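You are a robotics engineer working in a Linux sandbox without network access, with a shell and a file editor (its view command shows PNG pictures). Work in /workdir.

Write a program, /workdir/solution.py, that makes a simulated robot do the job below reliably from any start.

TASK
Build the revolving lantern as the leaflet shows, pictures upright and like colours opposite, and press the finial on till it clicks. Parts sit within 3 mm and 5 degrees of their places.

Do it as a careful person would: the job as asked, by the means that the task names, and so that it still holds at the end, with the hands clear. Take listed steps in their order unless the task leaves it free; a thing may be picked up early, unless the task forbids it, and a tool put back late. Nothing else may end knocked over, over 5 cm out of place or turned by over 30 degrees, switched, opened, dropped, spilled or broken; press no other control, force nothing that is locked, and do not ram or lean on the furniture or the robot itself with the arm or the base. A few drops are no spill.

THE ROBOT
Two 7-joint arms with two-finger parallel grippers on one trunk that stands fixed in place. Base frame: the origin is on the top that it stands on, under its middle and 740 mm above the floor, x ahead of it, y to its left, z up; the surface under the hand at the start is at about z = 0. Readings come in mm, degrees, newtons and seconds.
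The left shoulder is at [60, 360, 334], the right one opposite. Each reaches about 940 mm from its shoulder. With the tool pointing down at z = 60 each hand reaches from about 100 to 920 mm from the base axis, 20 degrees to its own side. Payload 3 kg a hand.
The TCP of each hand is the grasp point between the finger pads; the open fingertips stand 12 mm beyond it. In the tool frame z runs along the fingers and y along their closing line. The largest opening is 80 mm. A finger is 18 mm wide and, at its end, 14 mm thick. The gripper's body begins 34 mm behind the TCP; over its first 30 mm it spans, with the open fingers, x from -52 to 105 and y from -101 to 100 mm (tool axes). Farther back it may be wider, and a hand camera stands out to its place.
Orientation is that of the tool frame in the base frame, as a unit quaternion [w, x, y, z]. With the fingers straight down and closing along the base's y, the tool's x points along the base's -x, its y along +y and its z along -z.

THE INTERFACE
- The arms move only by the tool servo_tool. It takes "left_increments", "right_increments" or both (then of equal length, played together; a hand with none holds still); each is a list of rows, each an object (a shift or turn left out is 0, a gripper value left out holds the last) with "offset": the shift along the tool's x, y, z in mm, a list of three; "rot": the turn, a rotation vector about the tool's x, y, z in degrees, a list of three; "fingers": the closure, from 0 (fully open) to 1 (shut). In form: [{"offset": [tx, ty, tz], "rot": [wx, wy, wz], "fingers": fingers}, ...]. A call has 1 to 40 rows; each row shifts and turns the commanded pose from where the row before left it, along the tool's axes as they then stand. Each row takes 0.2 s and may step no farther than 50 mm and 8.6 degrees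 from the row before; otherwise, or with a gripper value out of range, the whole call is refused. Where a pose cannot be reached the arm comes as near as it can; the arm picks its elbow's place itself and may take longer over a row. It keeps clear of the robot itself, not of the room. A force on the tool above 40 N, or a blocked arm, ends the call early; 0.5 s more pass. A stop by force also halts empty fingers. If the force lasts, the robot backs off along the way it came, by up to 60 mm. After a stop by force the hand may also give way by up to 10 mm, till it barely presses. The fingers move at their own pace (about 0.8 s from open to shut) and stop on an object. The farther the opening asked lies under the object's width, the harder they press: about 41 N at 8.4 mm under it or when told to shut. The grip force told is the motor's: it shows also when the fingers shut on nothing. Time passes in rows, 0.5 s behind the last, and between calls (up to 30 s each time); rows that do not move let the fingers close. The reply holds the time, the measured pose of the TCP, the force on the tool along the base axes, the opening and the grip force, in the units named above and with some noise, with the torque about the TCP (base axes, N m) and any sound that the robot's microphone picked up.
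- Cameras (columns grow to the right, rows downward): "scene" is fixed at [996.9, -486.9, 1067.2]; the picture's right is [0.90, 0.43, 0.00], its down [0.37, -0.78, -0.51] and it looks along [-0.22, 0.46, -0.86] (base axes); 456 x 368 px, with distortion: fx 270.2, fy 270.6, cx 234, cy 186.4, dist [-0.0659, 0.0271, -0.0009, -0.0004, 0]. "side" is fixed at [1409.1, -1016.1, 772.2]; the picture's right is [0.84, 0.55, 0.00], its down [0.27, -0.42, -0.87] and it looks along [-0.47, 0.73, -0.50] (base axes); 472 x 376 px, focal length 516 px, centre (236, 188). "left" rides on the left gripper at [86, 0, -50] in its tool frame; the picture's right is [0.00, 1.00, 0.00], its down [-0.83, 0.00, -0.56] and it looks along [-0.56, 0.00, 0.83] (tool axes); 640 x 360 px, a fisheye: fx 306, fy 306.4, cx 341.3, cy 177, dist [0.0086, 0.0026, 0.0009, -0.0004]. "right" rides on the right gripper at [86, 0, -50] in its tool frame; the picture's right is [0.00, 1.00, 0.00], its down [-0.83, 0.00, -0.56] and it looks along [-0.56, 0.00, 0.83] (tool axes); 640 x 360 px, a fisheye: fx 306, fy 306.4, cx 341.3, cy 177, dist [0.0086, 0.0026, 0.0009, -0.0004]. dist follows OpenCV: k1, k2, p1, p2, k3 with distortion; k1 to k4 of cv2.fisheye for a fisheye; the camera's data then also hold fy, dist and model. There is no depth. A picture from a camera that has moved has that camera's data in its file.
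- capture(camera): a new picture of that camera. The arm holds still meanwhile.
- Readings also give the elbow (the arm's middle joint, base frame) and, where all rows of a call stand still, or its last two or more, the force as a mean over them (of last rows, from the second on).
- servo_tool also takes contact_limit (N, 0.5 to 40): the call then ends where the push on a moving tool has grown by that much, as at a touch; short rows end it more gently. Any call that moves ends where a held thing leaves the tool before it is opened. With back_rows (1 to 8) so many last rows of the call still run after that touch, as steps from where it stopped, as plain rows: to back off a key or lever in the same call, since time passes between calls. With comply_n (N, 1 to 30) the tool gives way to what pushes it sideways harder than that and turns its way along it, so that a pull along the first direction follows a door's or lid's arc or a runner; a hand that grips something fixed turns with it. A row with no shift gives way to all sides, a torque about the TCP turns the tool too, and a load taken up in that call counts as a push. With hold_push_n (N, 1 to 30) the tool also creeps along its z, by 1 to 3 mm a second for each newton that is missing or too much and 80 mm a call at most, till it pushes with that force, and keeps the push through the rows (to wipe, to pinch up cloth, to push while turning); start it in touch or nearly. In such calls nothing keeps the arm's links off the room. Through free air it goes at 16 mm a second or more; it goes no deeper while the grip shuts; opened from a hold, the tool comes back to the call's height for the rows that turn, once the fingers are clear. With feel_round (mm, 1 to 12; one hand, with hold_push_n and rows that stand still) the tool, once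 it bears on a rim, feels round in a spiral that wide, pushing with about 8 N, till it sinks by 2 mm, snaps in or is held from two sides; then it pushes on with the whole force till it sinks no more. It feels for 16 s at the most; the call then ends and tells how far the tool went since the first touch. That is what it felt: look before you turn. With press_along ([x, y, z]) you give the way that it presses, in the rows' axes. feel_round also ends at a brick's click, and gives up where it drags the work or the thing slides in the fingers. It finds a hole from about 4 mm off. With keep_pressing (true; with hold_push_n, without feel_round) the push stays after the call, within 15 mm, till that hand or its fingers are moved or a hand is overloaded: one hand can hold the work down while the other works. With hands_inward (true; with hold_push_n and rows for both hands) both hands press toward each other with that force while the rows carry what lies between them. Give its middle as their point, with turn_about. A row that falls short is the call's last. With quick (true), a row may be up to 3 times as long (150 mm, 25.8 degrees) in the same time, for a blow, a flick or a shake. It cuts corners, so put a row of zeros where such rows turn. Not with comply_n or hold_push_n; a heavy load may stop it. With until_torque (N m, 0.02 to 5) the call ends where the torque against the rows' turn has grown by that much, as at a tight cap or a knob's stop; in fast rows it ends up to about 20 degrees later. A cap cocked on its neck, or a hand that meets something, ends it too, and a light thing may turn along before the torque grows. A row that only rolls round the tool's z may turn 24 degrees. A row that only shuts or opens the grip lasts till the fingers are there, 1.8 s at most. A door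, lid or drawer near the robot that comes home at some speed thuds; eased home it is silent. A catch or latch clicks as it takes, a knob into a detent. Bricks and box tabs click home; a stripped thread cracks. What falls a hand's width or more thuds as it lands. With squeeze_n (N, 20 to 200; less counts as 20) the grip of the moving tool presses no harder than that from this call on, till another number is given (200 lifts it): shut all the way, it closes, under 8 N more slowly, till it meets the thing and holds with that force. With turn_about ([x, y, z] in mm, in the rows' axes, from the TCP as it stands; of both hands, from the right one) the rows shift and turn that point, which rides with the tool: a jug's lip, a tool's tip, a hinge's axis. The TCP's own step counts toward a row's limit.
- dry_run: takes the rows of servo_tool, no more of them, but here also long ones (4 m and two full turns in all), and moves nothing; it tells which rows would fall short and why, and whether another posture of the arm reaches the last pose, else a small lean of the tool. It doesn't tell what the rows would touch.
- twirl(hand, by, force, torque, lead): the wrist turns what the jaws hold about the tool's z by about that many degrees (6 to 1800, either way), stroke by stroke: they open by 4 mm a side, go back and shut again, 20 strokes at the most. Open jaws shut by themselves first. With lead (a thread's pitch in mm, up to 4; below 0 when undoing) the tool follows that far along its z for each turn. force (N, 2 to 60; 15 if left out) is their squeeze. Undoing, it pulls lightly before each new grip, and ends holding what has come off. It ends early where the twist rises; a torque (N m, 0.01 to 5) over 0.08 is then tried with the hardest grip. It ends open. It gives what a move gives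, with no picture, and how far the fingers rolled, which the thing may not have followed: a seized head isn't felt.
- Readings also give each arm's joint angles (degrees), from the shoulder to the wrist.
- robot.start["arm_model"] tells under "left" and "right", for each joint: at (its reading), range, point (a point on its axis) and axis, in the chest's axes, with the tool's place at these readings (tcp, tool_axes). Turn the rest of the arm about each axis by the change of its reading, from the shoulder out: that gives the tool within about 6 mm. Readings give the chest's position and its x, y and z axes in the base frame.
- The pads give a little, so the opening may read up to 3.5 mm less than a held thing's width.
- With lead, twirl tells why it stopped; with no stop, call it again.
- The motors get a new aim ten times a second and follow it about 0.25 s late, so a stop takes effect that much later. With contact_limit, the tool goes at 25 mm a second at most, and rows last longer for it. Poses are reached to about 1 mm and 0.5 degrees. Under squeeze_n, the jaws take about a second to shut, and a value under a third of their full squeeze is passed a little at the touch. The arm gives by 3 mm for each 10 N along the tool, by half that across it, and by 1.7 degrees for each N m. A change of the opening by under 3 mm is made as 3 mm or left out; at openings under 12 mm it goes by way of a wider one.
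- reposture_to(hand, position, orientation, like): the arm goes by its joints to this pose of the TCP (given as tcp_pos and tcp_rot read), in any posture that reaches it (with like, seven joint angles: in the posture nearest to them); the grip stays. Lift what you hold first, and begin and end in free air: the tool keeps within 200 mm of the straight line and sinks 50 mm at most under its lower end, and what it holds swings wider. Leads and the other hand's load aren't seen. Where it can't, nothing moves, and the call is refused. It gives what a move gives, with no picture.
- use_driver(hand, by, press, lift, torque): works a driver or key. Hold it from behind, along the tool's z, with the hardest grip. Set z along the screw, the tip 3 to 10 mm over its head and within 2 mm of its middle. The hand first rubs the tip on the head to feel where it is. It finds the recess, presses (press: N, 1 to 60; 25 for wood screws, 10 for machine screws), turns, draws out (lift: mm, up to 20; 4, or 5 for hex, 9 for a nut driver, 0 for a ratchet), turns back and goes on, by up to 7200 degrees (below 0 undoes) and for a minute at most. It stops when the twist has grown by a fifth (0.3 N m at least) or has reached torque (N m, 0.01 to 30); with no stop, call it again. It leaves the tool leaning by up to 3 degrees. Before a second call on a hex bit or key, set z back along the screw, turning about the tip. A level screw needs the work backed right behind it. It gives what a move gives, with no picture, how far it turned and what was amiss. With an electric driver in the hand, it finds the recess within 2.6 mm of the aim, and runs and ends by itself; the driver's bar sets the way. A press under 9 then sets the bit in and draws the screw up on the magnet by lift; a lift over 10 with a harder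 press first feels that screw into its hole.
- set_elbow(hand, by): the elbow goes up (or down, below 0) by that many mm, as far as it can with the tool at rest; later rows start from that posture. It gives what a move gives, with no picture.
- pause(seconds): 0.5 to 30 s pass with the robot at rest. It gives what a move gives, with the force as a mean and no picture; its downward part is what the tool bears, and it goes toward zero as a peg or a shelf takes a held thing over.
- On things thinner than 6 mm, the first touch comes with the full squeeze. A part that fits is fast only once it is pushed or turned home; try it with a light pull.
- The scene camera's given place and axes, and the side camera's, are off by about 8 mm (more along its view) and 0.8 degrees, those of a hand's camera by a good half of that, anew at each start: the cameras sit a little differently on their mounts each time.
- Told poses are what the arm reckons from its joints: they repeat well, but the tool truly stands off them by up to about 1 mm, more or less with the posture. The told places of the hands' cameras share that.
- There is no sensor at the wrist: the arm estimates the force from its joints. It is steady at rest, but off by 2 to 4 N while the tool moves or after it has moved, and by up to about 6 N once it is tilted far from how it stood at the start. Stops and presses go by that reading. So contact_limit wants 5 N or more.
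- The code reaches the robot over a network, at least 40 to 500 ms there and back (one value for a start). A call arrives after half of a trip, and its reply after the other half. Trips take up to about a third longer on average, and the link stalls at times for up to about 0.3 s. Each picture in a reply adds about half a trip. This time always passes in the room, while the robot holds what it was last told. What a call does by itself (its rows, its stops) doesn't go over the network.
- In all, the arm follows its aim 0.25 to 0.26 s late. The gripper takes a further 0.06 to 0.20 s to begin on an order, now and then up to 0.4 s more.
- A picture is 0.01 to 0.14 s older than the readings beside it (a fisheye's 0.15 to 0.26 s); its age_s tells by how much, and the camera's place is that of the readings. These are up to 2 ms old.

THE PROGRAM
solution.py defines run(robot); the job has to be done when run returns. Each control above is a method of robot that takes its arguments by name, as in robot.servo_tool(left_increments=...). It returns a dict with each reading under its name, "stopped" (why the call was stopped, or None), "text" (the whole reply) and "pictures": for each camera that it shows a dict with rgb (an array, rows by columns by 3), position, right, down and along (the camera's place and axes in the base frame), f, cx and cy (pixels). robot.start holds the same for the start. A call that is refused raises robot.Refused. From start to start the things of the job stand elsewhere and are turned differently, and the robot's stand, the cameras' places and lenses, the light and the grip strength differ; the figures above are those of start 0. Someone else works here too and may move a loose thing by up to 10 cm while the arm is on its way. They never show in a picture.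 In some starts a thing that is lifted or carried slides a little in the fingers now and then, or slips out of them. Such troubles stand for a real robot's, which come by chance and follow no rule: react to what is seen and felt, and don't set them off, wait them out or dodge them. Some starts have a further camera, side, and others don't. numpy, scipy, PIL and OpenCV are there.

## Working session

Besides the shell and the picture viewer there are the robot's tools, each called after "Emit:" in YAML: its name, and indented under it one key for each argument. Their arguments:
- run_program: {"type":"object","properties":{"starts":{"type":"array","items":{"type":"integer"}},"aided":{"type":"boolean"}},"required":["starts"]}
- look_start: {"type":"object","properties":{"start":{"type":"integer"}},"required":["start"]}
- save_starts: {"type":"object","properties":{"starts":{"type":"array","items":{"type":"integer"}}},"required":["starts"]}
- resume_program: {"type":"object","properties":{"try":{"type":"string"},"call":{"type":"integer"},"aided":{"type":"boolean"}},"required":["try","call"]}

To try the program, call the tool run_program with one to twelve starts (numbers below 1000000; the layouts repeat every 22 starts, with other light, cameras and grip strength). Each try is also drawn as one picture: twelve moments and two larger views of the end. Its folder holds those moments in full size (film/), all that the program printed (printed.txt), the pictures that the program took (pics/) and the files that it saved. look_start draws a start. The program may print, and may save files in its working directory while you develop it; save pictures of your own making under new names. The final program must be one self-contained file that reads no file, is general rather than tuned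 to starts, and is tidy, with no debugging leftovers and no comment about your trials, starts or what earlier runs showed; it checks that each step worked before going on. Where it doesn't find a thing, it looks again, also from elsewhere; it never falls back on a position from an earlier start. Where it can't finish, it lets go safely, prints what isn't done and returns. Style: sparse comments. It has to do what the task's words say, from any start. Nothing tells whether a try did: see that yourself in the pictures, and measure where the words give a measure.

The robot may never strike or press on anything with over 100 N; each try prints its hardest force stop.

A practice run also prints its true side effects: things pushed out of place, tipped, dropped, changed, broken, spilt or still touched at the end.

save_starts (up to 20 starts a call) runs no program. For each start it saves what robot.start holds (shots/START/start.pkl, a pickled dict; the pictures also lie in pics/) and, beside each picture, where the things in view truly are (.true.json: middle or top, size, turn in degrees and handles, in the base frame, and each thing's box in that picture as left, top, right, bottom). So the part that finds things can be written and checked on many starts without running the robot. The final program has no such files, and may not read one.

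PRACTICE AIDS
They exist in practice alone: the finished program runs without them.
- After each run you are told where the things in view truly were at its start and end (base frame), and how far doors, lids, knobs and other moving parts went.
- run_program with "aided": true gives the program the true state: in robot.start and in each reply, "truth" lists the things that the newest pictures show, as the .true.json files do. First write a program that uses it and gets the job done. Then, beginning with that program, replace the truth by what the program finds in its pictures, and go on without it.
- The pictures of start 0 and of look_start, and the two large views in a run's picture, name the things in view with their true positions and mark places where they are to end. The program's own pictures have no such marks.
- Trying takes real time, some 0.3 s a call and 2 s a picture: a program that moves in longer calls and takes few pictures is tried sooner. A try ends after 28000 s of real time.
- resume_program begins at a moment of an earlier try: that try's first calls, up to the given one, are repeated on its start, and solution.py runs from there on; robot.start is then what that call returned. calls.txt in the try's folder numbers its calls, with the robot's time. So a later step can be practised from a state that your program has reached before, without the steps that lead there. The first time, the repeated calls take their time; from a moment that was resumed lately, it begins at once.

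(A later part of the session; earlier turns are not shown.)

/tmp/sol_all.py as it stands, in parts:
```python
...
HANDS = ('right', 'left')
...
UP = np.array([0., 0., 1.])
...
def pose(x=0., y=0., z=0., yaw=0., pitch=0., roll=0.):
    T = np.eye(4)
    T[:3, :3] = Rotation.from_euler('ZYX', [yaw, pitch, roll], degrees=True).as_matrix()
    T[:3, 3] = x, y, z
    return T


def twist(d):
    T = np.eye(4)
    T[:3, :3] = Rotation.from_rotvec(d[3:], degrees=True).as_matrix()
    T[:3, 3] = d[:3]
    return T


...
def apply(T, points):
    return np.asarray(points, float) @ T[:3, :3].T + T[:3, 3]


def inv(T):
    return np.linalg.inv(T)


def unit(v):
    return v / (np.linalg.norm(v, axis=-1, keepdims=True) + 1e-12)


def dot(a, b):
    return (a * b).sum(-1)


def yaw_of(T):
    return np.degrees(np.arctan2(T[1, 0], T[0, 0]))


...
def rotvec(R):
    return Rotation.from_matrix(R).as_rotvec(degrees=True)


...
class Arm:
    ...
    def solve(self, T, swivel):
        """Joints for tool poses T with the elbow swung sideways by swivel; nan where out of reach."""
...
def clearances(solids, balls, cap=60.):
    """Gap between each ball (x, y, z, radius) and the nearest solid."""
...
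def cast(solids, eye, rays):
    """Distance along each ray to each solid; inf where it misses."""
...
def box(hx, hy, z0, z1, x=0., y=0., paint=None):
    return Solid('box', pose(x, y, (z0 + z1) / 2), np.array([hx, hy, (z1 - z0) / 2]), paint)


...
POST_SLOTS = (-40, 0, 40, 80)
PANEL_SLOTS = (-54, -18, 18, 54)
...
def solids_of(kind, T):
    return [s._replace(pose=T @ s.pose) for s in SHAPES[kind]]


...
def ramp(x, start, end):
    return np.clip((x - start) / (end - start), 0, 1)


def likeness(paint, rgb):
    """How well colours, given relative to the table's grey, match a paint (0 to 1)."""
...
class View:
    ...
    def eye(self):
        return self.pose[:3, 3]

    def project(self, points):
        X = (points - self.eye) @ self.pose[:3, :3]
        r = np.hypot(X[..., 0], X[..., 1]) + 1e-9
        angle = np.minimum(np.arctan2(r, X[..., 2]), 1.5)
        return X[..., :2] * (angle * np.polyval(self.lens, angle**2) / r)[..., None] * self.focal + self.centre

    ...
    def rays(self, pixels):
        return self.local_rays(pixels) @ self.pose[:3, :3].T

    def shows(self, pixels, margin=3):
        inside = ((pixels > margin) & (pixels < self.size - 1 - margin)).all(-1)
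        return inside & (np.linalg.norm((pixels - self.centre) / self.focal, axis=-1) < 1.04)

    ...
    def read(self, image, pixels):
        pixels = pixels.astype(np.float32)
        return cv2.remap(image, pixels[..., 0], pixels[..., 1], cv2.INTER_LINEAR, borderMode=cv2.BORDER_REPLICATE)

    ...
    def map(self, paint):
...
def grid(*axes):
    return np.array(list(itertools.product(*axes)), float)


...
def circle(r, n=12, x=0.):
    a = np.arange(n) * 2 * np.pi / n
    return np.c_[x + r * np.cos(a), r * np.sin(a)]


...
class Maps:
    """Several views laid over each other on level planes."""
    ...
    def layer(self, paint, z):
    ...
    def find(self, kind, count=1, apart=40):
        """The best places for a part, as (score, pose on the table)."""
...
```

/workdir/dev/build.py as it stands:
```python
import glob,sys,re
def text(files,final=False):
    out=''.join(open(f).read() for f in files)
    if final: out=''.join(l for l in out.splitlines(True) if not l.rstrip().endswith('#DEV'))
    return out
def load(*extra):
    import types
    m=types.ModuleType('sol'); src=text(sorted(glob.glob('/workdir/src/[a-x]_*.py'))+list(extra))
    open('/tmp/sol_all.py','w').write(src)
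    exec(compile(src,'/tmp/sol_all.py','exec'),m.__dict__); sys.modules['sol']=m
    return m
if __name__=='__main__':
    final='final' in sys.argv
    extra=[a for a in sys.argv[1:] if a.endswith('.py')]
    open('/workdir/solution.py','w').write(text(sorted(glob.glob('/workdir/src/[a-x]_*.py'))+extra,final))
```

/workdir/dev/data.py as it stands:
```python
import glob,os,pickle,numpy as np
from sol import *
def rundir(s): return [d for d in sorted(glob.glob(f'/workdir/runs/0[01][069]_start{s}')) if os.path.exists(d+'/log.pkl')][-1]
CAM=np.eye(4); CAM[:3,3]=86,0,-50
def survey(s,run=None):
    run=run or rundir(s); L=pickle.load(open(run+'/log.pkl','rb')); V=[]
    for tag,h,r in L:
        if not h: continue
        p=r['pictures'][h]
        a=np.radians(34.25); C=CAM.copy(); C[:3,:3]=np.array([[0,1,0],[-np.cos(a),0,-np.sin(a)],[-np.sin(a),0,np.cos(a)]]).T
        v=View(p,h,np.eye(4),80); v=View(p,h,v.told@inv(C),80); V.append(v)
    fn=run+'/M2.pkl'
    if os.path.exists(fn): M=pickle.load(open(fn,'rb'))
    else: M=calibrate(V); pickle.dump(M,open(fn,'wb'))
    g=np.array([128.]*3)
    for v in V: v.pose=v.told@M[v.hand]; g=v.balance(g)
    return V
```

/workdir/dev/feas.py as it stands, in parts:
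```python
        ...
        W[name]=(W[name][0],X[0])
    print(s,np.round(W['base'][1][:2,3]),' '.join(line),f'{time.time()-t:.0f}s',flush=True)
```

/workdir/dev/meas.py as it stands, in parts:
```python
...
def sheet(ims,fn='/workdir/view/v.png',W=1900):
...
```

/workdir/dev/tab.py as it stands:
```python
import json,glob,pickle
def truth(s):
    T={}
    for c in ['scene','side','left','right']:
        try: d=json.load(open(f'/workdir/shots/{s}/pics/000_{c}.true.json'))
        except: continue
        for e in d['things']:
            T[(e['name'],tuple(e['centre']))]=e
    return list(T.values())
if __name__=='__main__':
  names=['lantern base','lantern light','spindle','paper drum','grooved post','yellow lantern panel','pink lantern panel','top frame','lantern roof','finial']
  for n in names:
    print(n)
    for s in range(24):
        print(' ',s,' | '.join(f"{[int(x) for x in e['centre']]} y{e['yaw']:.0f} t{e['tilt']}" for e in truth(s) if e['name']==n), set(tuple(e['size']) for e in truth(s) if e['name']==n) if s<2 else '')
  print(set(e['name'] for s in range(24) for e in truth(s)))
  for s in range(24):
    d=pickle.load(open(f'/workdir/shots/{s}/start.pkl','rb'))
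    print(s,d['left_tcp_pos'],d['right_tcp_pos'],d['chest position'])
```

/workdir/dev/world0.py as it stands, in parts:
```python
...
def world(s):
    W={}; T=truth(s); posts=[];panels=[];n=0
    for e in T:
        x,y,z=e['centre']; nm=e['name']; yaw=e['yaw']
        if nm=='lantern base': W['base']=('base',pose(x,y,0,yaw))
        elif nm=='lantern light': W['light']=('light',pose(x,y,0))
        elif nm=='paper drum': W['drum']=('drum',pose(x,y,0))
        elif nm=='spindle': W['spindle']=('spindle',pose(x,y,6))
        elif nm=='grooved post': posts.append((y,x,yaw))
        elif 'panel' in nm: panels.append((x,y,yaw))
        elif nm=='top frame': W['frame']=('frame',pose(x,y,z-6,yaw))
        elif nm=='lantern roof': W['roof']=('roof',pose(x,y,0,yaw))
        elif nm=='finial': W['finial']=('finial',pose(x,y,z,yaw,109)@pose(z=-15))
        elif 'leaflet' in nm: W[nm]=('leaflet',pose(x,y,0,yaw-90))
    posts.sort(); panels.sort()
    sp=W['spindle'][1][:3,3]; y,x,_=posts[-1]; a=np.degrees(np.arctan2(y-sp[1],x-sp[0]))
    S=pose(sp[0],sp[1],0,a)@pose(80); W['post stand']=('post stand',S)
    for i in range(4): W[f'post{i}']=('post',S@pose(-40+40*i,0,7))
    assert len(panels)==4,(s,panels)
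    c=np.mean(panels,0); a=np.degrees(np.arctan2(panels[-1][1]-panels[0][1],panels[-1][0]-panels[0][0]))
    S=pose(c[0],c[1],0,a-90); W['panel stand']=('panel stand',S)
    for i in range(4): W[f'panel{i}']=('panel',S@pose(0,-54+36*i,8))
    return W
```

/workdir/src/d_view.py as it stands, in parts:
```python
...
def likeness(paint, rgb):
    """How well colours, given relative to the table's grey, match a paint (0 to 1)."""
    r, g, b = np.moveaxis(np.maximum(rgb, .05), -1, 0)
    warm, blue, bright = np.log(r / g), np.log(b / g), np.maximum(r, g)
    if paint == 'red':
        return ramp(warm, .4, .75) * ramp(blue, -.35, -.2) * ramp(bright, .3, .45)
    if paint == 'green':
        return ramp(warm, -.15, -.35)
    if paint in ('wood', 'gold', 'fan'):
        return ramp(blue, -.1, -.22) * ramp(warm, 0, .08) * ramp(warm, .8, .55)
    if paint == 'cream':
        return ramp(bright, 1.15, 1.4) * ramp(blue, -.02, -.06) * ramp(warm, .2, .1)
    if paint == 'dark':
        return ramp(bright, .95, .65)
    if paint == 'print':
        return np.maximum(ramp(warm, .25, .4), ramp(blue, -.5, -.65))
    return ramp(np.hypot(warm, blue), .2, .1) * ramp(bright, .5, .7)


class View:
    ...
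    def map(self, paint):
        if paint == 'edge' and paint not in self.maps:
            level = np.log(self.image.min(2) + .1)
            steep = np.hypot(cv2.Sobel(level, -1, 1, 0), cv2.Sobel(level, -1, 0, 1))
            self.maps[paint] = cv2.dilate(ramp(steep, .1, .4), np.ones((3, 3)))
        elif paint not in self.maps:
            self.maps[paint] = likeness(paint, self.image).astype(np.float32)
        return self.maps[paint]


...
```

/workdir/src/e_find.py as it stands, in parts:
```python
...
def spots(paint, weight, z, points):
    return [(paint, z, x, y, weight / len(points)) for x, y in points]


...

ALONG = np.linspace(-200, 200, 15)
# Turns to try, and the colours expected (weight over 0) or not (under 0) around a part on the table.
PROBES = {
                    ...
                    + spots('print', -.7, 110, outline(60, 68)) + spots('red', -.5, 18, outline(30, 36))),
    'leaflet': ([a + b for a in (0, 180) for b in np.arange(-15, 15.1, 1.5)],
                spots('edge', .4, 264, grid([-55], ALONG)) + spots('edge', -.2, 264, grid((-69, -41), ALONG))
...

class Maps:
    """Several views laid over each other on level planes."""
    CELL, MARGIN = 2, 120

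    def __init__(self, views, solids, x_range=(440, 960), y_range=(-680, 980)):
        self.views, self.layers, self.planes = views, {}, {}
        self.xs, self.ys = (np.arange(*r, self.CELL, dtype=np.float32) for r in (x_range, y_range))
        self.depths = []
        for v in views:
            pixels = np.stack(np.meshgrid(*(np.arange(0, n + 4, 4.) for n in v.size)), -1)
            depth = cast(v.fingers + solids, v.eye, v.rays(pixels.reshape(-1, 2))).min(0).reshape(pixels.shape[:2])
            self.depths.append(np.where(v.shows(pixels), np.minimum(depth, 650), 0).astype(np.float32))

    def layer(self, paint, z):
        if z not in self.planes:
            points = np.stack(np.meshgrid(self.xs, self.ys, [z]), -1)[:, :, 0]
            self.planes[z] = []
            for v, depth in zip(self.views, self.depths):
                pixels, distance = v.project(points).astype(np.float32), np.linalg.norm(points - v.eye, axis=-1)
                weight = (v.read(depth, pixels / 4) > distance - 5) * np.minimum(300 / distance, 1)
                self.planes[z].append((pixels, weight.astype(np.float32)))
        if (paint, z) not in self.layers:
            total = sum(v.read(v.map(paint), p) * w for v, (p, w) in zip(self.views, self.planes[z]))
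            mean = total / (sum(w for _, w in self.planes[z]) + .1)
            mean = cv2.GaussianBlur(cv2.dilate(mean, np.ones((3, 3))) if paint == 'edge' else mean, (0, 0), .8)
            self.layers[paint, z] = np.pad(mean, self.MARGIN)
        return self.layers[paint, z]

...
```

```bash
cd /workdir; cat > src/f_fit.py <<'E'


# ---------------------------------------------------------------- fitting outlines

def edges(solid, eye, step):
    """Points and directions along the lines that can form a solid's outline from the eye."""
    half, e, lines = solid.half, apply(inv(solid.pose), eye), []

    def line(middle, axis):
        n = int(np.clip(2 * half[axis] / step, 0, 50))
        t = (np.arange(n)[:, None] + .5) / max(n, 1) * 2 - 1
        lines.append((middle + t * half * np.eye(3)[axis], np.tile(np.eye(3)[axis], (n, 1))))

    def ring(middle, u, v, r):
        n = int(np.clip(6.3 * r / step, 12, 90))
        c, s = circle(1, n).T[:, :, None]
        lines.append((middle + r * (c * u + s * v), c * v - s * u))

    if solid.form == 'box':
        for axis, a, b in itertools.product(range(3), (-1, 1), (-1, 1)):
            corner = np.insert([a, b], axis, 0) * half
            if (corner * (e - corner) > 0).sum() == 1:
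                line(corner, axis)
    elif solid.form == 'rod':
        for z in (-half[2], half[2]):
            ring(z * UP, *np.eye(3)[:2], half[0])
        spread = np.arccos(min(1, half[0] / np.hypot(*e[:2])))
        for a in np.arctan2(e[1], e[0]) + np.array([-spread, spread]):
            line(half * [np.cos(a), np.sin(a), 0], 2)
    else:
        u, k = unit(np.cross(e, [.3, .5, .8])), half[0]**2 / (e @ e)
        ring(k * e, u, np.cross(unit(e), u), half[0] * np.sqrt(1 - k))
    points, directions = (np.vstack(x) for x in zip(*lines or [(np.zeros((0, 3)),) * 2]))
    return apply(solid.pose, points), directions @ solid.pose[:3, :3].T


def visible_outline(view, own, others):
    """Where a part's paints should end in a view: points, pixels, outward normals and paints."""
    step = max(1., np.linalg.norm(own[0].pose[:3, 3] - view.eye) / 100)
    pieces = [edges(s, view.eye, step) + (s.paint,) for s in own if s.paint]
    points, directions = (np.vstack([p[i] for p in pieces]) for i in (0, 1))
    paints = np.concatenate([[p[2]] * len(p[0]) for p in pieces])
    pixels = view.project(points)
    normals = unit(view.project(points + .1 * directions) - pixels) @ [[0, 1], [-1, 0]]
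    keep = view.shows(pixels, 6)
    points, pixels, normals, paints = points[keep], pixels[keep], normals[keep], paints[keep]
    solids = own + view.fingers + others
    labels = np.array([s.paint or '' for s in own] + [''] * (len(solids) - len(own)))
    distance, sides = np.linalg.norm(points - view.eye, axis=1), []
    for side in (-1, 1):
        hits = cast(solids, view.eye, view.rays(pixels + side * 1.2 * normals))
        depth = hits.min(0) - distance
        sides.append(((labels[hits.argmin(0)] == paints) & np.isfinite(depth), depth, hits[len(own):].min(0) - distance))
    (in_a, depth_a, other_a), (in_b, depth_b, other_b) = sides
    keep = (in_a != in_b) & (np.abs(np.where(in_a, depth_a, depth_b)) < 12) & (np.minimum(other_a, other_b) > -4)
    keep &= np.where(in_a, depth_b, depth_a) > -6
    return points[keep], pixels[keep], (normals * np.where(in_a, 1, -1)[:, None])[keep], paints[keep]


def trace(view, pixels, normals, paints, reach):
    """How far outward from the pixels each paint ends in the picture, and how surely."""
    steps = np.arange(-reach - 2, reach + 2.1, .5)
    lines = pixels[:, None] + steps[:, None] * normals[:, None]
    sideways = normals[:, None] @ [[0, 1], [-1, 0]]
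    colours = np.mean([view.read(view.image, lines + k * sideways) for k in (-1, 0, 1)], 0)
    steep = np.linalg.norm(colours[:, 2:] - colours[:, :-2], axis=2)[:, 2:-2]
    before, peak, after = steep[:, :-2], steep[:, 1:-1], steep[:, 2:]
    gate = np.zeros_like(peak)
    for paint in set(paints):
        like = likeness(paint, colours[paints == paint])
        gate[paints == paint] = like[:, :-8] * (1 - (0 if paint == 'paper' else .9) * like[:, 8:])
    sure = gate * ramp(peak, .01, .08) * (peak >= before) & 1 if False else gate * ramp(peak, .01, .08)
    sure = sure * ((peak >= before) & (peak > after))
    best = (sure * np.sqrt(peak) * np.exp(-.7 * (steps[4:-4] / reach)**2)).argmax(1)
    at = np.arange(len(pixels)), best
    between = (before[at] - after[at]) / np.minimum(before[at] - 2 * peak[at] + after[at], -1e-6) / 4
    return steps[4:-4][best] + np.clip(between, -.25, .25), sure[at]


def leverage(T, points, gradients):
    """Change of the residuals with a small twist of the frame T."""
    g = gradients @ T[:3, :3]
    return np.hstack([g, np.radians(np.cross(apply(inv(T), points), g))])


def outline_terms(view, kind, T, others, reach):
    points, pixels, normals, paints = visible_outline(view, solids_of(kind, T), others)
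    if not len(points):
        return np.zeros((0, 3)), np.zeros((0, 3)), np.zeros(0), np.zeros(0)
    gradients = np.stack([dot(view.project(points + .1 * e) - pixels, normals) * 10 for e in np.eye(3)], 1)
    return (points, gradients) + trace(view, pixels, normals, paints, reach)


def robust_solve(J, offsets, sure, prior, stiffness, reach):
    """The step that explains the offsets best; outliers count less and less."""
    x = np.zeros(J.shape[1])
    for scale in np.geomspace(reach, max(.5, reach / 5), 8):
        w = sure / (1 + ((offsets - J @ x) / scale)**2)**2
        x = np.linalg.solve(J.T * w @ J + np.diag(stiffness), J.T * w @ offsets - stiffness * prior)
    return x


def fit(views, kind, T, spread, others, pivot=None, reaches=(8, 4, 2)):
    """The pose of a part that matches its outline in the views, and the share of it that is found there.

    spread tells how far the part may be off T, as shifts and turns in the frame pivot."""
    pivot = T if pivot is None else pivot
    total, stiffness = np.zeros(7), 1 / np.r_[np.maximum(spread, 1e-3), .3]**2
    for reach in reaches:
        frame = pivot @ twist(total[:6])
        terms = [outline_terms(v, kind, frame @ inv(pivot) @ T, others, reach) for v in views]
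        points, gradients, offsets, sure = (np.concatenate(x) for x in zip(*terms))
        if len(points) < 6:
            return T, 0.
        J, offsets = np.c_[leverage(frame, points, gradients), np.ones(len(points))], offsets - total[6]
        step = robust_solve(J, offsets, sure, total, stiffness, reach)
        total += step
    share = np.mean(np.minimum(1, 2 * sure) * (np.abs(offsets - J @ step) < 1))
    return pivot @ twist(total[:6]) @ inv(pivot) @ T, float(share)
E
sed -i '/if False else gate/d' src/f_fit.py
sed -i 's/    sure = sure \* ((peak >= before) & (peak > after))/    sure = gate * ramp(peak, .01, .08) * ((peak >= before) \& (peak > after))/' src/f_fit.py
cd dev; cat > draw.py <<'E'
from sol import *
from meas import sheet
def overlay(v,things,scale=3,crop=None,reach=3,pad=25):
    im=cv2.resize(v.rgb[:,:,::-1],None,fx=scale,fy=scale,interpolation=cv2.INTER_CUBIC); allp=[]
    for i,(kind,T) in enumerate(things):
        oth=[s for j,(k,X) in enumerate(things) if j!=i for s in solids_of(k,X)]
        P,px,n,pa=visible_outline(v,solids_of(kind,T),oth)
        if not len(P): continue
        off,sure=trace(v,px,n,pa,reach)
        if crop is not None and i in crop: allp.append(px)
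        for p,o,s in zip(px,off,sure):
            c=(0,255,0) if s>.4 and abs(o)<1 else (0,255,255) if s>.4 else (255,0,255)
            cv2.circle(im,tuple(np.rint(((p+.5)*scale-.5)*4).astype(int)),4,c,-1,cv2.LINE_AA,2)
    if crop is not None:
        if not allp: return None
        p=np.vstack(allp); a=np.maximum(p.min(0)-pad,0)*scale; b=(p.max(0)+pad)*scale
        im=im[int(a[1]):int(b[1]),int(a[0]):int(b[0])]
    return np.ascontiguousarray(im[::-1,::-1])
E
cat > det2.py <<'E'
import build,sys; build.load()
from data import *
from world0 import world
from draw import *
import time
s=int(sys.argv[1]); V=survey(s); W=world(s); M=Maps(V,[])
ims=[(np.clip(M.layer('edge',z),0,1)*255).astype(np.uint8)[120:-120,120:-120].T[::-1,::-1] for z in (264,120,2)]
cv2.imwrite('/workdir/view/a.png',cv2.resize(np.vstack(ims),None,fx=1.5,fy=1.5))
things=[]
for sc,T in M.find('leaflet',2,300):
    t=time.time(); X,sh=fit(V,'leaflet',T,[10,40,0,0,0,2],[],reaches=(16,12,8,4,2)); print(T[:2,3],X[:2,3].round(1),yaw_of(X),sh,time.time()-t); things.append(('leaflet',X))
sheet([overlay(V[i],things,1) for i in (0,1,2,3,4,5,6,7,8)],W=1920)
print([(T[:2,3].round().tolist(),round(yaw_of(T))) for k,(kind,T) in W.items() if kind=='leaflet'])
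E
python det2.py 3
```

```text
[ 544. -378.] [ 545.6 -380.2] -3.0867213986366857 0.8004210359338867 0.20814752578735352
[558. 380.] [559.5 380.6] 179.86868667565358 0.7828394111590805 0.1940920352935791
[([546.0, -381.0], -3)]
```

View /workdir/view/v.png

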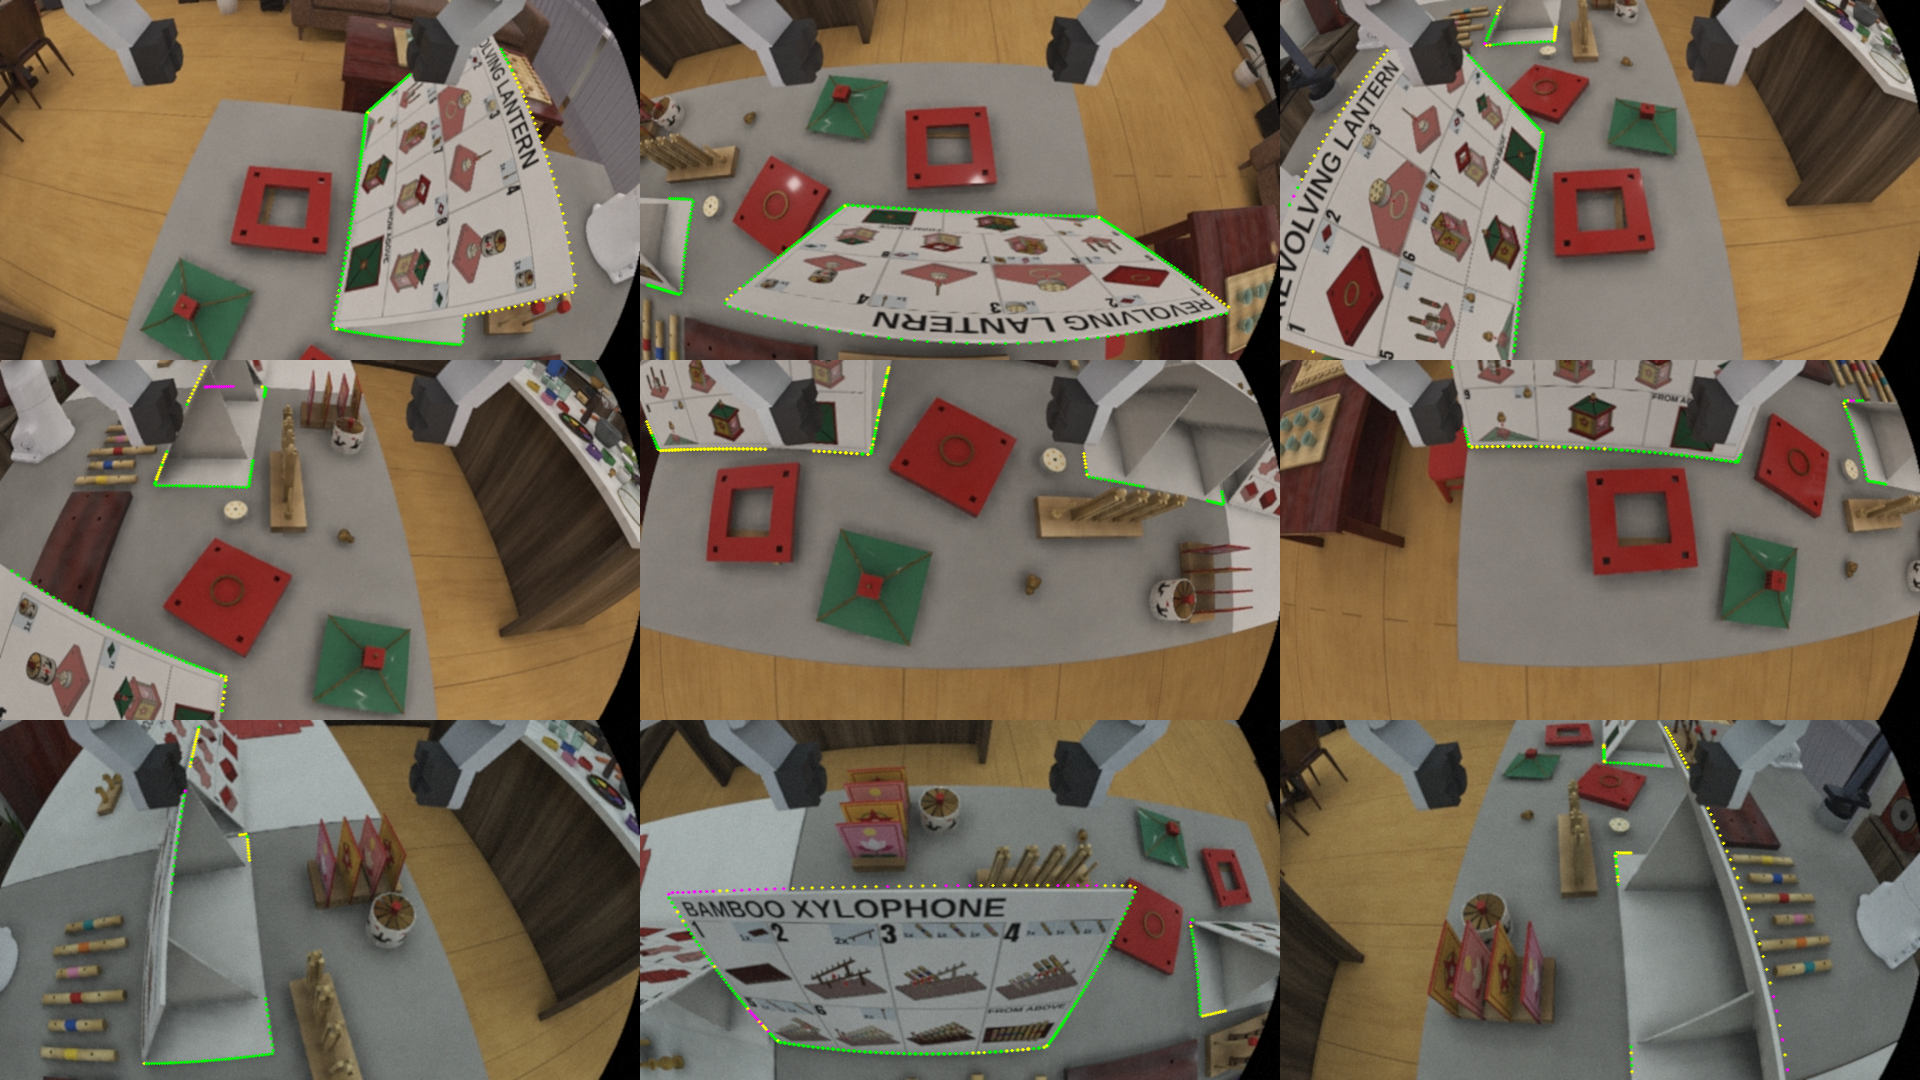

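View /workdir/view/a.png

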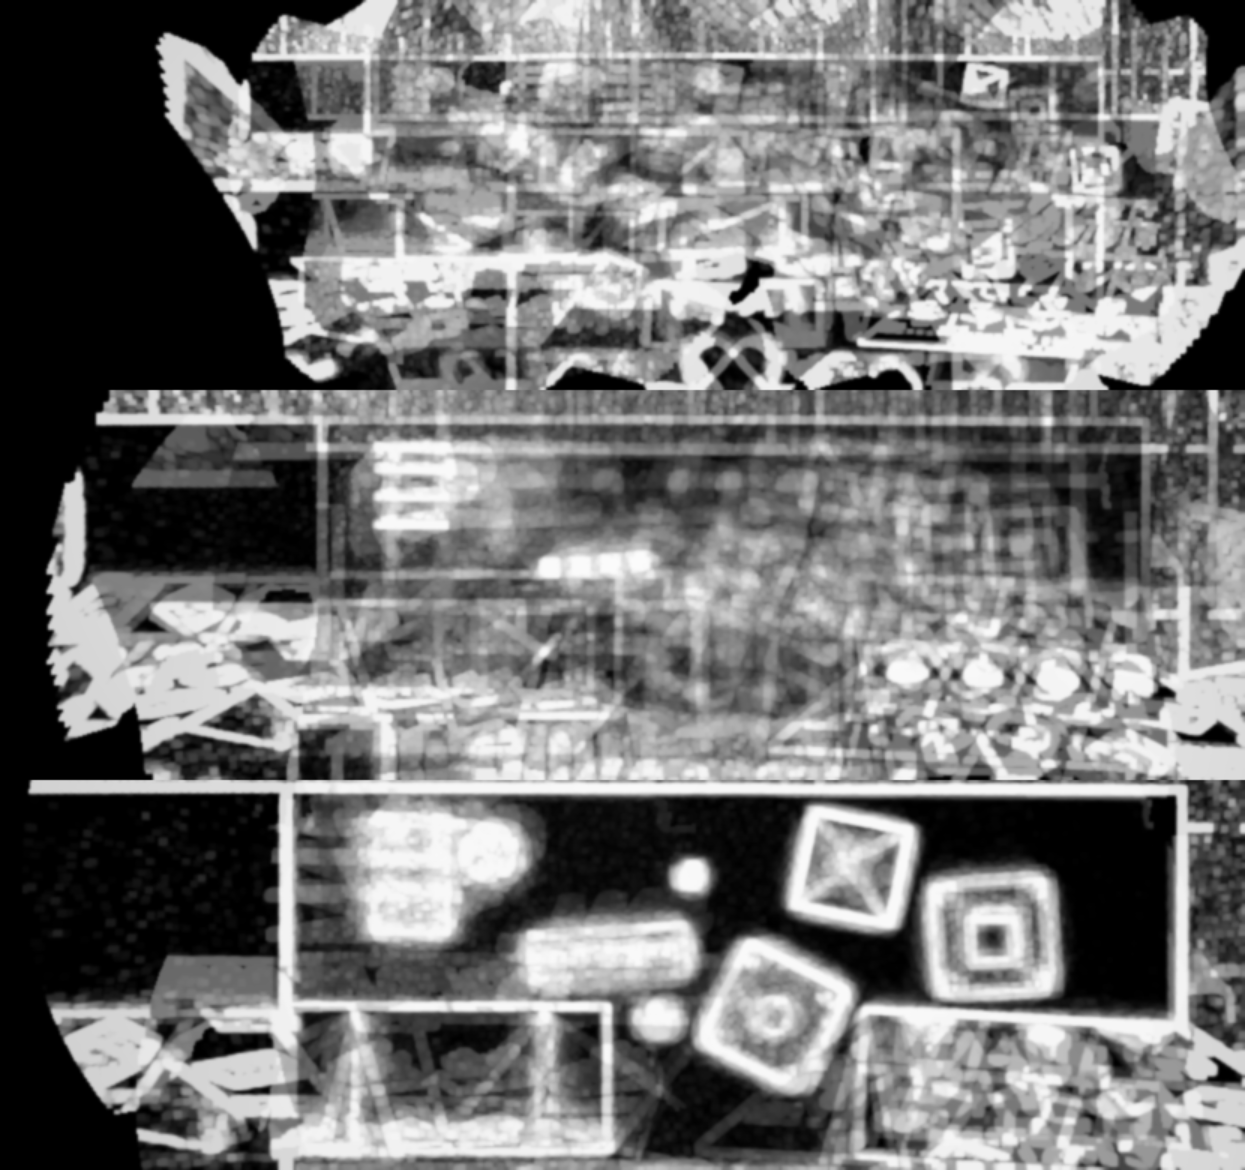

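```bash
cd /workdir; python - <<'E'
s=open('/workdir/src/e_find.py').read()
i=s.index("    'leaflet': ("); j=s.index("}\n\n\nclass Maps")
s=s[:i]+"""    'leaflet': (np.arange(-21, 21.1, 1.5), spots('edge', .5, 2, grid([96], np.linspace(-200, 200, 15)))
                + spots('edge', -.5, 2, grid([112], np.linspace(-200, 200, 15)))
                + spots('edge', .5, 2, grid(range(-30, 91, 20), (-210, 210)))
                + spots('edge', -.5, 2, grid(range(-30, 91, 20), (-226, 226)))),
"""+s[j:]
s=s.replace("ALONG = np.linspace(-200, 200, 15)\n","")
s=s.replace("x_range=(440, 960), y_range=(-680, 980)","x_range=(440, 960), y_range=(-720, 1000)")
s=s.replace("CELL, MARGIN = 2, 120","CELL, MARGIN = 2, 130")
open('/workdir/src/e_find.py','w').write(s)
E
cd dev; cat > det.py <<'E'
import build,sys; build.load()
from data import *
from world0 import world
import time
for s in map(int,sys.argv[1:]) if sys.argv[1:] else range(22):
    V=survey(s); W=world(s); t=time.time(); M=Maps(V,[],(440,720))
    L=[]
    for sc,T in M.find('leaflet',10,40):
        for a in (0,180):
            X,sh=fit(V,'leaflet',T@pose(yaw=a),[10,20,0,0,0,2],[],reaches=(12,6,3)); L.append((sh,sc,X))
    L.sort(key=lambda x:-x[0])
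    print(s,' '.join(f'{sh:.2f}/{sc:.2f}({T[0,3]:.0f},{T[1,3]:.0f},{yaw_of(T):.0f})' for sh,sc,T in L[:6]),'T',[(T[:2,3].round().tolist(),round(yaw_of(T))) for k,(kind,T) in W.items() if kind=='leaflet'],f'{time.time()-t:.1f}s')
E
python det.py
```

```text
0 0.74/0.43(558,379,180) 0.56/0.43(558,380,-0) 0.54/0.57(546,-316,-0) 0.45/0.57(545,-316,180) 0.43/0.41(546,-350,-0) 0.40/0.44(546,-389,-0) T [] 3.1s
1 0.76/0.44(542,-382,-1) 0.76/0.46(559,380,-180) 0.58/0.46(560,381,-0) 0.48/0.43(539,-492,-1) 0.48/0.44(539,-381,179) 0.32/0.43(610,381,-180) T [] 3.3s
2 0.82/0.48(544,-457,1) 0.75/0.43(559,280,-180) 0.58/0.56(544,-493,1) 0.50/0.41(552,712,0) 0.48/0.43(559,282,0) 0.47/0.41(552,699,-180) T [] 3.2s
3 0.81/0.44(546,-380,-3) 0.76/0.41(560,380,180) 0.61/0.41(560,381,-0) 0.59/0.38(543,-428,-3) 0.58/0.43(539,-498,-3) 0.42/0.44(541,-382,176) T [([546.0, -381.0], -3)] 3.1s
4 0.78/0.47(550,-421,-0) 0.69/0.46(558,329,-180) 0.60/0.46(560,329,-0) 0.58/0.45(550,-500,-0) 0.48/0.47(546,-424,-180) 0.42/0.37(559,261,-0) T [([551.0, 770.0], 0)] 3.2s
5 0.90/0.50(545,-424,-1) 0.89/0.49(558,330,-180) 0.63/0.49(558,330,0) 0.60/0.47(544,-503,-1) 0.46/0.50(543,-425,179) 0.33/0.53(617,330,180) T [([545.0, -424.0], -1)] 3.3s
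6 0.83/0.42(557,429,-180) 0.70/0.48(550,-332,0) 0.68/0.42(558,429,-0) 0.54/0.43(550,-384,-0) 0.43/0.48(550,-333,180) 0.36/0.41(602,430,180) T [([551.0, -330.0], 0)] 3.2s
7 0.84/0.49(542,-443,-0) 0.58/0.51(542,-491,-0) 0.56/0.37(549,702,0) 0.50/0.42(542,-379,-0) 0.46/0.49(542,-443,180) 0.36/0.37(550,701,-180) T [] 3.4s
8 0.75/0.47(559,480,180) 0.72/0.52(550,-288,-1) 0.58/0.47(560,480,-0) 0.47/0.42(548,-370,-2) 0.46/0.41(551,-247,-1) 0.45/0.52(550,-289,179) T [] 3.2s
9 0.28/0.55(616,381,-179) 0.26/0.46(613,460,178) 0.22/0.57(612,-41,-180) 0.21/0.49(619,41,-180) 0.20/0.46(621,271,178) 0.20/0.46(611,461,-1) T [([551.0, 820.0], 0)] 3.5s
10 0.90/0.40(555,-373,-2) 0.83/0.44(559,381,180) 0.65/0.44(559,382,-0) 0.59/0.40(555,-373,178) 0.55/0.46(550,-509,-2) 0.42/0.46(549,-515,178) T [([556.0, -374.0], -2)] 3.1s
11 0.92/0.52(551,-315,-2) 0.79/0.44(558,380,-180) 0.63/0.44(558,380,0) 0.61/0.43(549,-385,-2) 0.58/0.38(552,-274,-2) 0.52/0.52(550,-316,178) T [([551.0, -315.0], -2)] 2.8s
12 0.86/0.48(558,380,-180) 0.73/0.45(557,-369,2) 0.65/0.48(559,379,0) 0.63/0.45(556,-369,-178) 0.33/0.53(612,380,-180) 0.29/0.44(613,461,178) T [] 3.6s
13 0.69/0.50(539,-480,-1) 0.67/0.60(538,-482,-1) 0.47/0.50(536,-480,178) 0.40/0.40(540,-391,-1) 0.35/0.60(535,-495,178) 0.31/0.57(599,281,179) T [([559.0, 280.0], -180)] 3.9s
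14 0.75/0.42(558,330,-180) 0.72/0.57(558,-429,5) 0.54/0.42(559,331,-0) 0.47/0.41(555,-398,5) 0.47/0.57(556,-429,-176) 0.46/0.54(564,-509,5) T [([551.0, 770.0], 0)] 4.0s
15 0.72/0.43(557,281,-180) 0.65/0.43(578,-493,3) 0.60/0.43(559,281,0) 0.42/0.43(578,-500,-177) 0.28/0.37(602,-56,1) 0.26/0.50(616,283,-178) T [([551.0, 720.0], 0)] 3.3s
16 0.76/0.50(542,-356,-0) 0.57/0.47(541,-390,-0) 0.50/0.50(540,-356,180) 0.32/0.47(539,-389,179) 0.31/0.56(610,379,180) 0.25/0.48(610,460,177) T [] 2.4s
17 0.87/0.51(550,-381,-0) 0.75/0.44(559,379,180) 0.62/0.39(550,-404,-0) 0.56/0.44(549,-500,-0) 0.54/0.44(558,380,-0) 0.53/0.38(550,-334,-0) T [] 2.3s
18 0.55/0.54(553,-310,-3) 0.41/0.43(548,-387,-4) 0.41/0.54(551,-311,177) 0.38/0.48(542,-489,-4) 0.36/0.43(546,-391,177) 0.36/0.48(540,-493,177) T [([551.0, 820.0], 0)] 2.8s
19 0.72/0.46(557,481,-180) 0.68/0.58(593,-249,-4) 0.59/0.46(558,482,0) 0.51/0.58(592,-249,176) 0.47/0.47(590,-294,-4) 0.36/0.47(590,-290,176) T [([595.0, -250.0], -4)] 2.4s
20 0.73/0.41(558,381,-180) 0.57/0.41(559,381,0) 0.28/0.52(615,381,-179) 0.25/0.41(613,454,180) 0.21/0.49(619,50,-180) 0.21/0.51(615,-40,179) T [([547.0, -370.0], -3)] 2.4s
21 0.97/0.57(559,-318,1) 0.85/0.43(558,382,-180) 0.66/0.43(557,383,0) 0.61/0.43(561,-388,1) 0.56/0.57(559,-318,-179) 0.43/0.43(560,-386,-179) T [] 3.1s
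```

```bash
cd /workdir; python - <<'E'
s=open('/workdir/src/e_find.py').read()
i=s.index("    'leaflet': ("); j=s.index("}\n\n\nclass Maps")
s=s[:i]+"""    'leaflet': (np.arange(-21, 21.1, 1.5), [p for inset, weight in ((6, .5), (-6, -.5)) for p in
                spots('white', weight, 2, grid([96 - inset], np.linspace(-200, 200, 21)))
                + spots('white', weight, 2, grid(range(-10, 91, 10), (inset - 210, 210 - inset)))]),
"""+s[j:]
s=s.replace("""            mean = cv2.GaussianBlur(cv2.dilate(mean, np.ones((3, 3))) if paint == 'edge' else mean, (0, 0), .8)
            self.layers[paint, z] = np.pad(mean, self.MARGIN)""","""            self.layers[paint, z] = np.pad(cv2.GaussianBlur(mean, (0, 0), .8), self.MARGIN)""")
open('/workdir/src/e_find.py','w').write(s)
s=open('/workdir/src/d_view.py').read()
i=s.index("        if paint == 'edge'"); j=s.index("        elif paint not in")
s=s[:i]+s[j:].replace("        elif paint not in","        if paint not in")
s=s.replace("    if paint == 'dark':","    if paint == 'white':\n        return ramp(np.minimum(g, b), .85, 1.3)\n    if paint == 'dark':")
open('/workdir/src/d_view.py','w').write(s)
E
cd dev; sed -i 's/L\[:6\]/L[:4]/' det.py; python det.py
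```

```text
0 0.74/0.51(558,379,180) 0.56/0.51(558,380,-0) 0.53/0.47(546,-316,-0) 0.44/0.47(545,-316,180) T [] 2.0s
1 0.76/0.44(542,-382,-1) 0.76/0.61(559,380,-180) 0.58/0.61(560,381,-0) 0.48/0.44(539,-381,179) T [] 2.0s
2 0.82/0.44(544,-457,1) 0.75/0.60(559,280,-180) 0.58/0.46(544,-496,1) 0.49/0.35(542,-378,1) T [] 1.9s
3 0.81/0.44(546,-380,-3) 0.76/0.64(560,380,180) 0.61/0.64(560,381,-0) 0.52/0.33(548,-334,-3) T [([546.0, -381.0], -3)] 2.2s
4 0.78/0.41(550,-421,-0) 0.69/0.60(558,329,-180) 0.64/0.40(549,-434,-0) 0.59/0.60(560,329,-0) T [([551.0, 770.0], 0)] 2.0s
5 0.90/0.43(545,-424,-1) 0.89/0.62(558,330,-180) 0.65/0.37(545,-452,-1) 0.63/0.62(558,330,0) T [([545.0, -424.0], -1)] 2.5s
6 0.83/0.48(557,429,-180) 0.70/0.49(550,-332,0) 0.68/0.48(558,429,-0) 0.51/0.30(550,-367,-0) T [([551.0, -330.0], 0)] 2.4s
7 0.84/0.46(542,-443,-0) 0.79/0.57(558,281,-180) 0.58/0.41(542,-497,-0) 0.52/0.35(542,-384,-0) T [] 2.9s
8 0.75/0.41(559,480,180) 0.72/0.47(550,-288,-1) 0.58/0.41(560,480,-0) 0.48/0.31(547,-396,-2) T [] 2.9s
9 0.82/0.56(559,379,-180) 0.80/0.48(551,-380,-0) 0.60/0.56(559,380,-0) 0.59/0.33(551,-487,-0) T [([551.0, 820.0], 0)] 3.1s
10 0.90/0.45(555,-373,-2) 0.83/0.60(559,381,180) 0.65/0.60(559,382,-0) 0.64/0.32(552,-453,-2) T [([556.0, -374.0], -2)] 3.1s
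11 0.92/0.51(551,-315,-2) 0.79/0.58(558,380,-180) 0.63/0.58(558,380,0) 0.62/0.36(552,-286,-2) T [([551.0, -315.0], -2)] 3.2s
12 0.86/0.60(558,380,-180) 0.73/0.47(557,-369,2) 0.66/0.60(559,379,0) 0.63/0.47(556,-369,-178) T [] 3.1s
13 0.68/0.45(539,-480,-1) 0.68/0.55(558,280,180) 0.55/0.55(558,283,0) 0.48/0.45(536,-480,178) T [([559.0, 280.0], -180)] 2.6s
14 0.75/0.57(558,330,-180) 0.72/0.44(558,-429,5) 0.54/0.57(559,331,-0) 0.48/0.33(560,-460,5) T [([551.0, 770.0], 0)] 2.6s
15 0.72/0.64(557,281,-180) 0.64/0.47(578,-493,3) 0.61/0.64(559,281,0) 0.54/0.39(578,-482,3) T [([551.0, 720.0], 0)] 2.5s
16 0.85/0.56(558,379,-180) 0.76/0.47(542,-356,-0) 0.61/0.56(558,380,-0) 0.55/0.31(541,-405,-0) T [] 2.6s
17 0.87/0.46(550,-381,-0) 0.75/0.59(559,379,180) 0.56/0.32(549,-500,-0) 0.55/0.35(550,-332,-0) T [] 2.6s
18 0.74/0.57(557,380,-180) 0.55/0.48(553,-310,-3) 0.48/0.57(559,380,0) 0.42/0.37(548,-380,-4) T [([551.0, 820.0], 0)] 2.6s
19 0.72/0.38(557,481,-180) 0.68/0.46(593,-249,-4) 0.58/0.38(558,482,0) 0.51/0.46(592,-249,176) T [([595.0, -250.0], -4)] 3.0s
20 0.88/0.45(548,-370,-3) 0.73/0.58(558,381,-180) 0.62/0.34(545,-450,-2) 0.60/0.45(548,-371,177) T [([547.0, -370.0], -3)] 3.1s
21 0.97/0.51(559,-318,1) 0.85/0.60(558,382,-180) 0.66/0.60(557,383,0) 0.61/0.30(561,-428,1) T [] 2.9s
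```

```bash
cd /workdir; cat > src/g_scene.py <<'E'


# ---------------------------------------------------------------- the scene

FINIAL_REST = pose(z=10.5, pitch=109) @ pose(z=-9.5)
ON_TABLE = np.array([6, 6, 0, 0, 0, 6.])
# How far a part that rests somewhere may be off its assumed pose (shifts, then turns).
PLAY = {'frame': [6, 6, 3, 5, 5, 6], 'light': [6, 6, 0, 0, 0, 0], 'drum': [6, 6, 0, 0, 0, 0],
        'finial': [6, 6, 0, 0, 0, 20], 'post': [.3, .3, 0, 1, 1, 1], 'spindle': [.3, .3, 0, 1, 1, 0],
        'panel': [1.5, .4, 0, 2, 0, .3], 'leaflet': [10, 20, 0, 0, 0, 2]}
LOOSE = ('base', 'frame', 'roof', 'post stand', 'panel stand', 'drum', 'light', 'finial')
TABLE = box(1500, 1500, -50, 0)


def kind_of(name):
    return name.split('#')[0]


class Scene:
    """The poses of all known things, by name."""

    def __init__(self):
        self.poses = {}

    def solids(self, but=()):
        return [s for name, T in self.poses.items() if name not in but for s in solids_of(kind_of(name), T)]

    def measure(self, name, views, start=None, reaches=(8, 4, 2)):
        kind, T = kind_of(name), self.poses[name] if start is None else start
        pivot = T @ inv(FINIAL_REST) if kind == 'finial' else T
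        views = [v for v in views if v.shows(v.project(T[:3, 3]), -40)]
        if not views:
            return T, 0.
        return fit(views, kind, T, PLAY.get(kind, ON_TABLE), self.solids([name]), pivot, reaches)

    def find_leaflets(self, views):
        found = [self.measure('leaflet', views, T @ pose(yaw=facing), (12, 6, 3))
                 for _, T in Maps(views, [], (440, 720)).find('leaflet', 8) for facing in (0, 180)]
        kept = []
        for T, share in sorted(found, key=lambda f: -f[1]):
            if share > .42 and all(abs(T[1, 3] - other[1, 3]) > 420 for other in kept):
                kept.append(T)
        self.poses.update({f'leaflet#{i}': T for i, T in enumerate(kept)})
        return len(kept)

    def find(self, kind, views, maps):
        """Puts a loose part where it fits best, apart from the other things; tells how well."""
        best, others = (None, 0.), self.solids([kind] + self.riders(kind))
        for score, T in maps.find(kind, 6 if kind == 'finial' else 2):
            if score < .4 or clearances(others, np.r_[T[:2, 3], 9, 9][None])[0] < -3:
                continue
            starts = {'frame': [T @ pose(z=12)], 'finial': [T @ FINIAL_REST, T @ pose(8, yaw=180) @ FINIAL_REST]}
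            for start in starts.get(kind, [T]):
                T, share = self.measure(kind, views, start)
                best = max(best, (T, share * score), key=lambda b: b[1])
        if best[1] > .25:
            self.poses[kind] = best[0]
        return best[1]

    def riders(self, stand):
        return []

    def refine(self, views):
        """Moves things and camera mounts together till all outlines match; returns the mounts' change."""
        names = [n for n in self.poses if kind_of(n) in ('base', 'frame', 'roof', 'post stand', 'light')]
        spread = np.r_[np.tile([2, 2, 2, .1, .1, .1], 2), np.ravel([PLAY.get(n, ON_TABLE) for n in names])]
        change = {hand: np.eye(4) for hand in HANDS}
        for reach in (3, 2):
            rows = []
            for (i, name), v in itertools.product(enumerate(names), views):
                T = self.poses[name]
                points, gradients, offsets, sure = outline_terms(v, kind_of(name), T, self.solids([name]), reach)
                J = np.zeros((len(points), len(spread) // 6, 6))
                J[:, HANDS.index(v.hand)], J[:, 2 + i] = -leverage(v.pose, points, gradients), leverage(T, points, gradients)
                rows.append((J.reshape(len(points), len(spread)), offsets, sure / 20))
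            J, offsets, sure = (np.concatenate(x) for x in zip(*rows))
            steps = robust_solve(J, offsets, sure, 0, 1 / np.maximum(spread, 1e-3)**2, reach).reshape(-1, 6)
            for v in views:
                v.pose = v.pose @ twist(steps[HANDS.index(v.hand)])
            change = {hand: change[hand] @ twist(step) for hand, step in zip(HANDS, steps)}
            self.poses.update({n: self.poses[n] @ twist(step) for n, step in zip(names, steps[2:])})
        return change
E
cd dev; cat > det3.py <<'E'
import build,sys; build.load()
from data import *
from world0 import world
from draw import *
import time
E={}
for s in map(int,sys.argv[1:]) if sys.argv[1:] else range(22):
    V=survey(s); W=world(s); t=time.time(); S=Scene(); n=S.find_leaflets(V)
    M=Maps(V,S.solids(),y_range=(-680,640)); sc={}
    for k in LOOSE:
        if k=='finial': M=Maps(V,S.solids(),y_range=(-680,640))
        sc[k]=S.find(k,V,M)
        if k=='post stand':
            S.poses['spindle']=S.poses[k]@pose(-80,0,6)
            for i,x in enumerate(POST_SLOTS): S.poses[f'post#{i}']=S.poses[k]@pose(x,0,7)
        if k=='panel stand':
            for i,y in enumerate(PANEL_SLOTS): S.poses[f'panel#{i}']=S.poses[k]@pose(0,y,8)
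    ch=S.refine(V); out=[]
    for k in LOOSE:
        T,sh=S.measure(k,V,reaches=(3,2)); S.poses[k]=T; X=W[k][1]
        m={'finial':360,'post stand':360,'panel stand':180,'light':1e-3,'drum':1e-3}.get(k,90)
        if k=='finial': T=T@pose(z=15,pitch=-109); X=X@pose(z=15,pitch=-109)
        if k=='frame': T=T@pose(z=6); X=X@pose(z=6)
        e=np.r_[(T-X)[:3,3],(yaw_of(T)-yaw_of(X)+m/2)%m-m/2]; E.setdefault(k,[]).append(e)
        out.append(f'{k[:5]} {sc[k]:.2f} {sh:.2f}')
    print(s,n,' | '.join(out),*[np.r_[c[:3,3],rotvec(c[:3,:3])].round(1) for c in ch.values()],f'{time.time()-t:.0f}s',flush=True)
    pickle.dump(S.poses,open(rundir(s)+'/scene.pkl','wb'))
for k,e in E.items(): e=np.array(e); print(k,e.mean(0).round(2),e.std(0).round(2),abs(e).max(0).round(1))
things=[(kind_of(n),T) for n,T in S.poses.items()]
sheet([overlay(V[i],things,1.5) for i in (0,3,4,10)],W=1920)
E
python det3.py
```

```text
0 2 base 0.76 0.82 | frame 0.87 0.92 | roof 0.59 0.77 | post  0.67 0.94 | panel 0.38 0.89 | drum 0.77 0.95 | light 0.68 0.76 | finia 0.71 0.92 [ 0.3 -0.8  1.4  0.  -0.  -0. ] [ 0.1 -0.2  1.6 -0.  -0.  -0. ] 14s
1 2 base 0.73 0.81 | frame 0.74 0.80 | roof 0.64 0.68 | post  0.50 0.72 | panel 0.34 0.72 | drum 0.95 0.83 | light 0.60 0.66 | finia 0.70 0.84 [ 0.3 -0.3 -0.6 -0.  -0.   0.1] [-0.1  0.5 -0.8 -0.  -0.  -0.1] 14s
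2 2 base 0.68 0.77 | frame 0.64 0.70 | roof 0.60 0.66 | post  0.59 0.89 | panel 0.30 0.75 | drum 0.85 0.79 | light 0.62 0.67 | finia 0.61 0.69 [-0.2 -0.5 -0.4 -0.  -0.  -0. ] [-0.1 -0.  -0.1 -0.  -0.  -0. ] 14sTraceback (most recent call last):
  File "/workdir/dev/det3.py", line 17, in <module>
    for i,y in enumerate(PANEL_SLOTS): S.poses[f'panel#{i}']=S.poses[k]@pose(0,y,8)
                                                             ~~~~~~~^^^
KeyError: 'panel stand'
```

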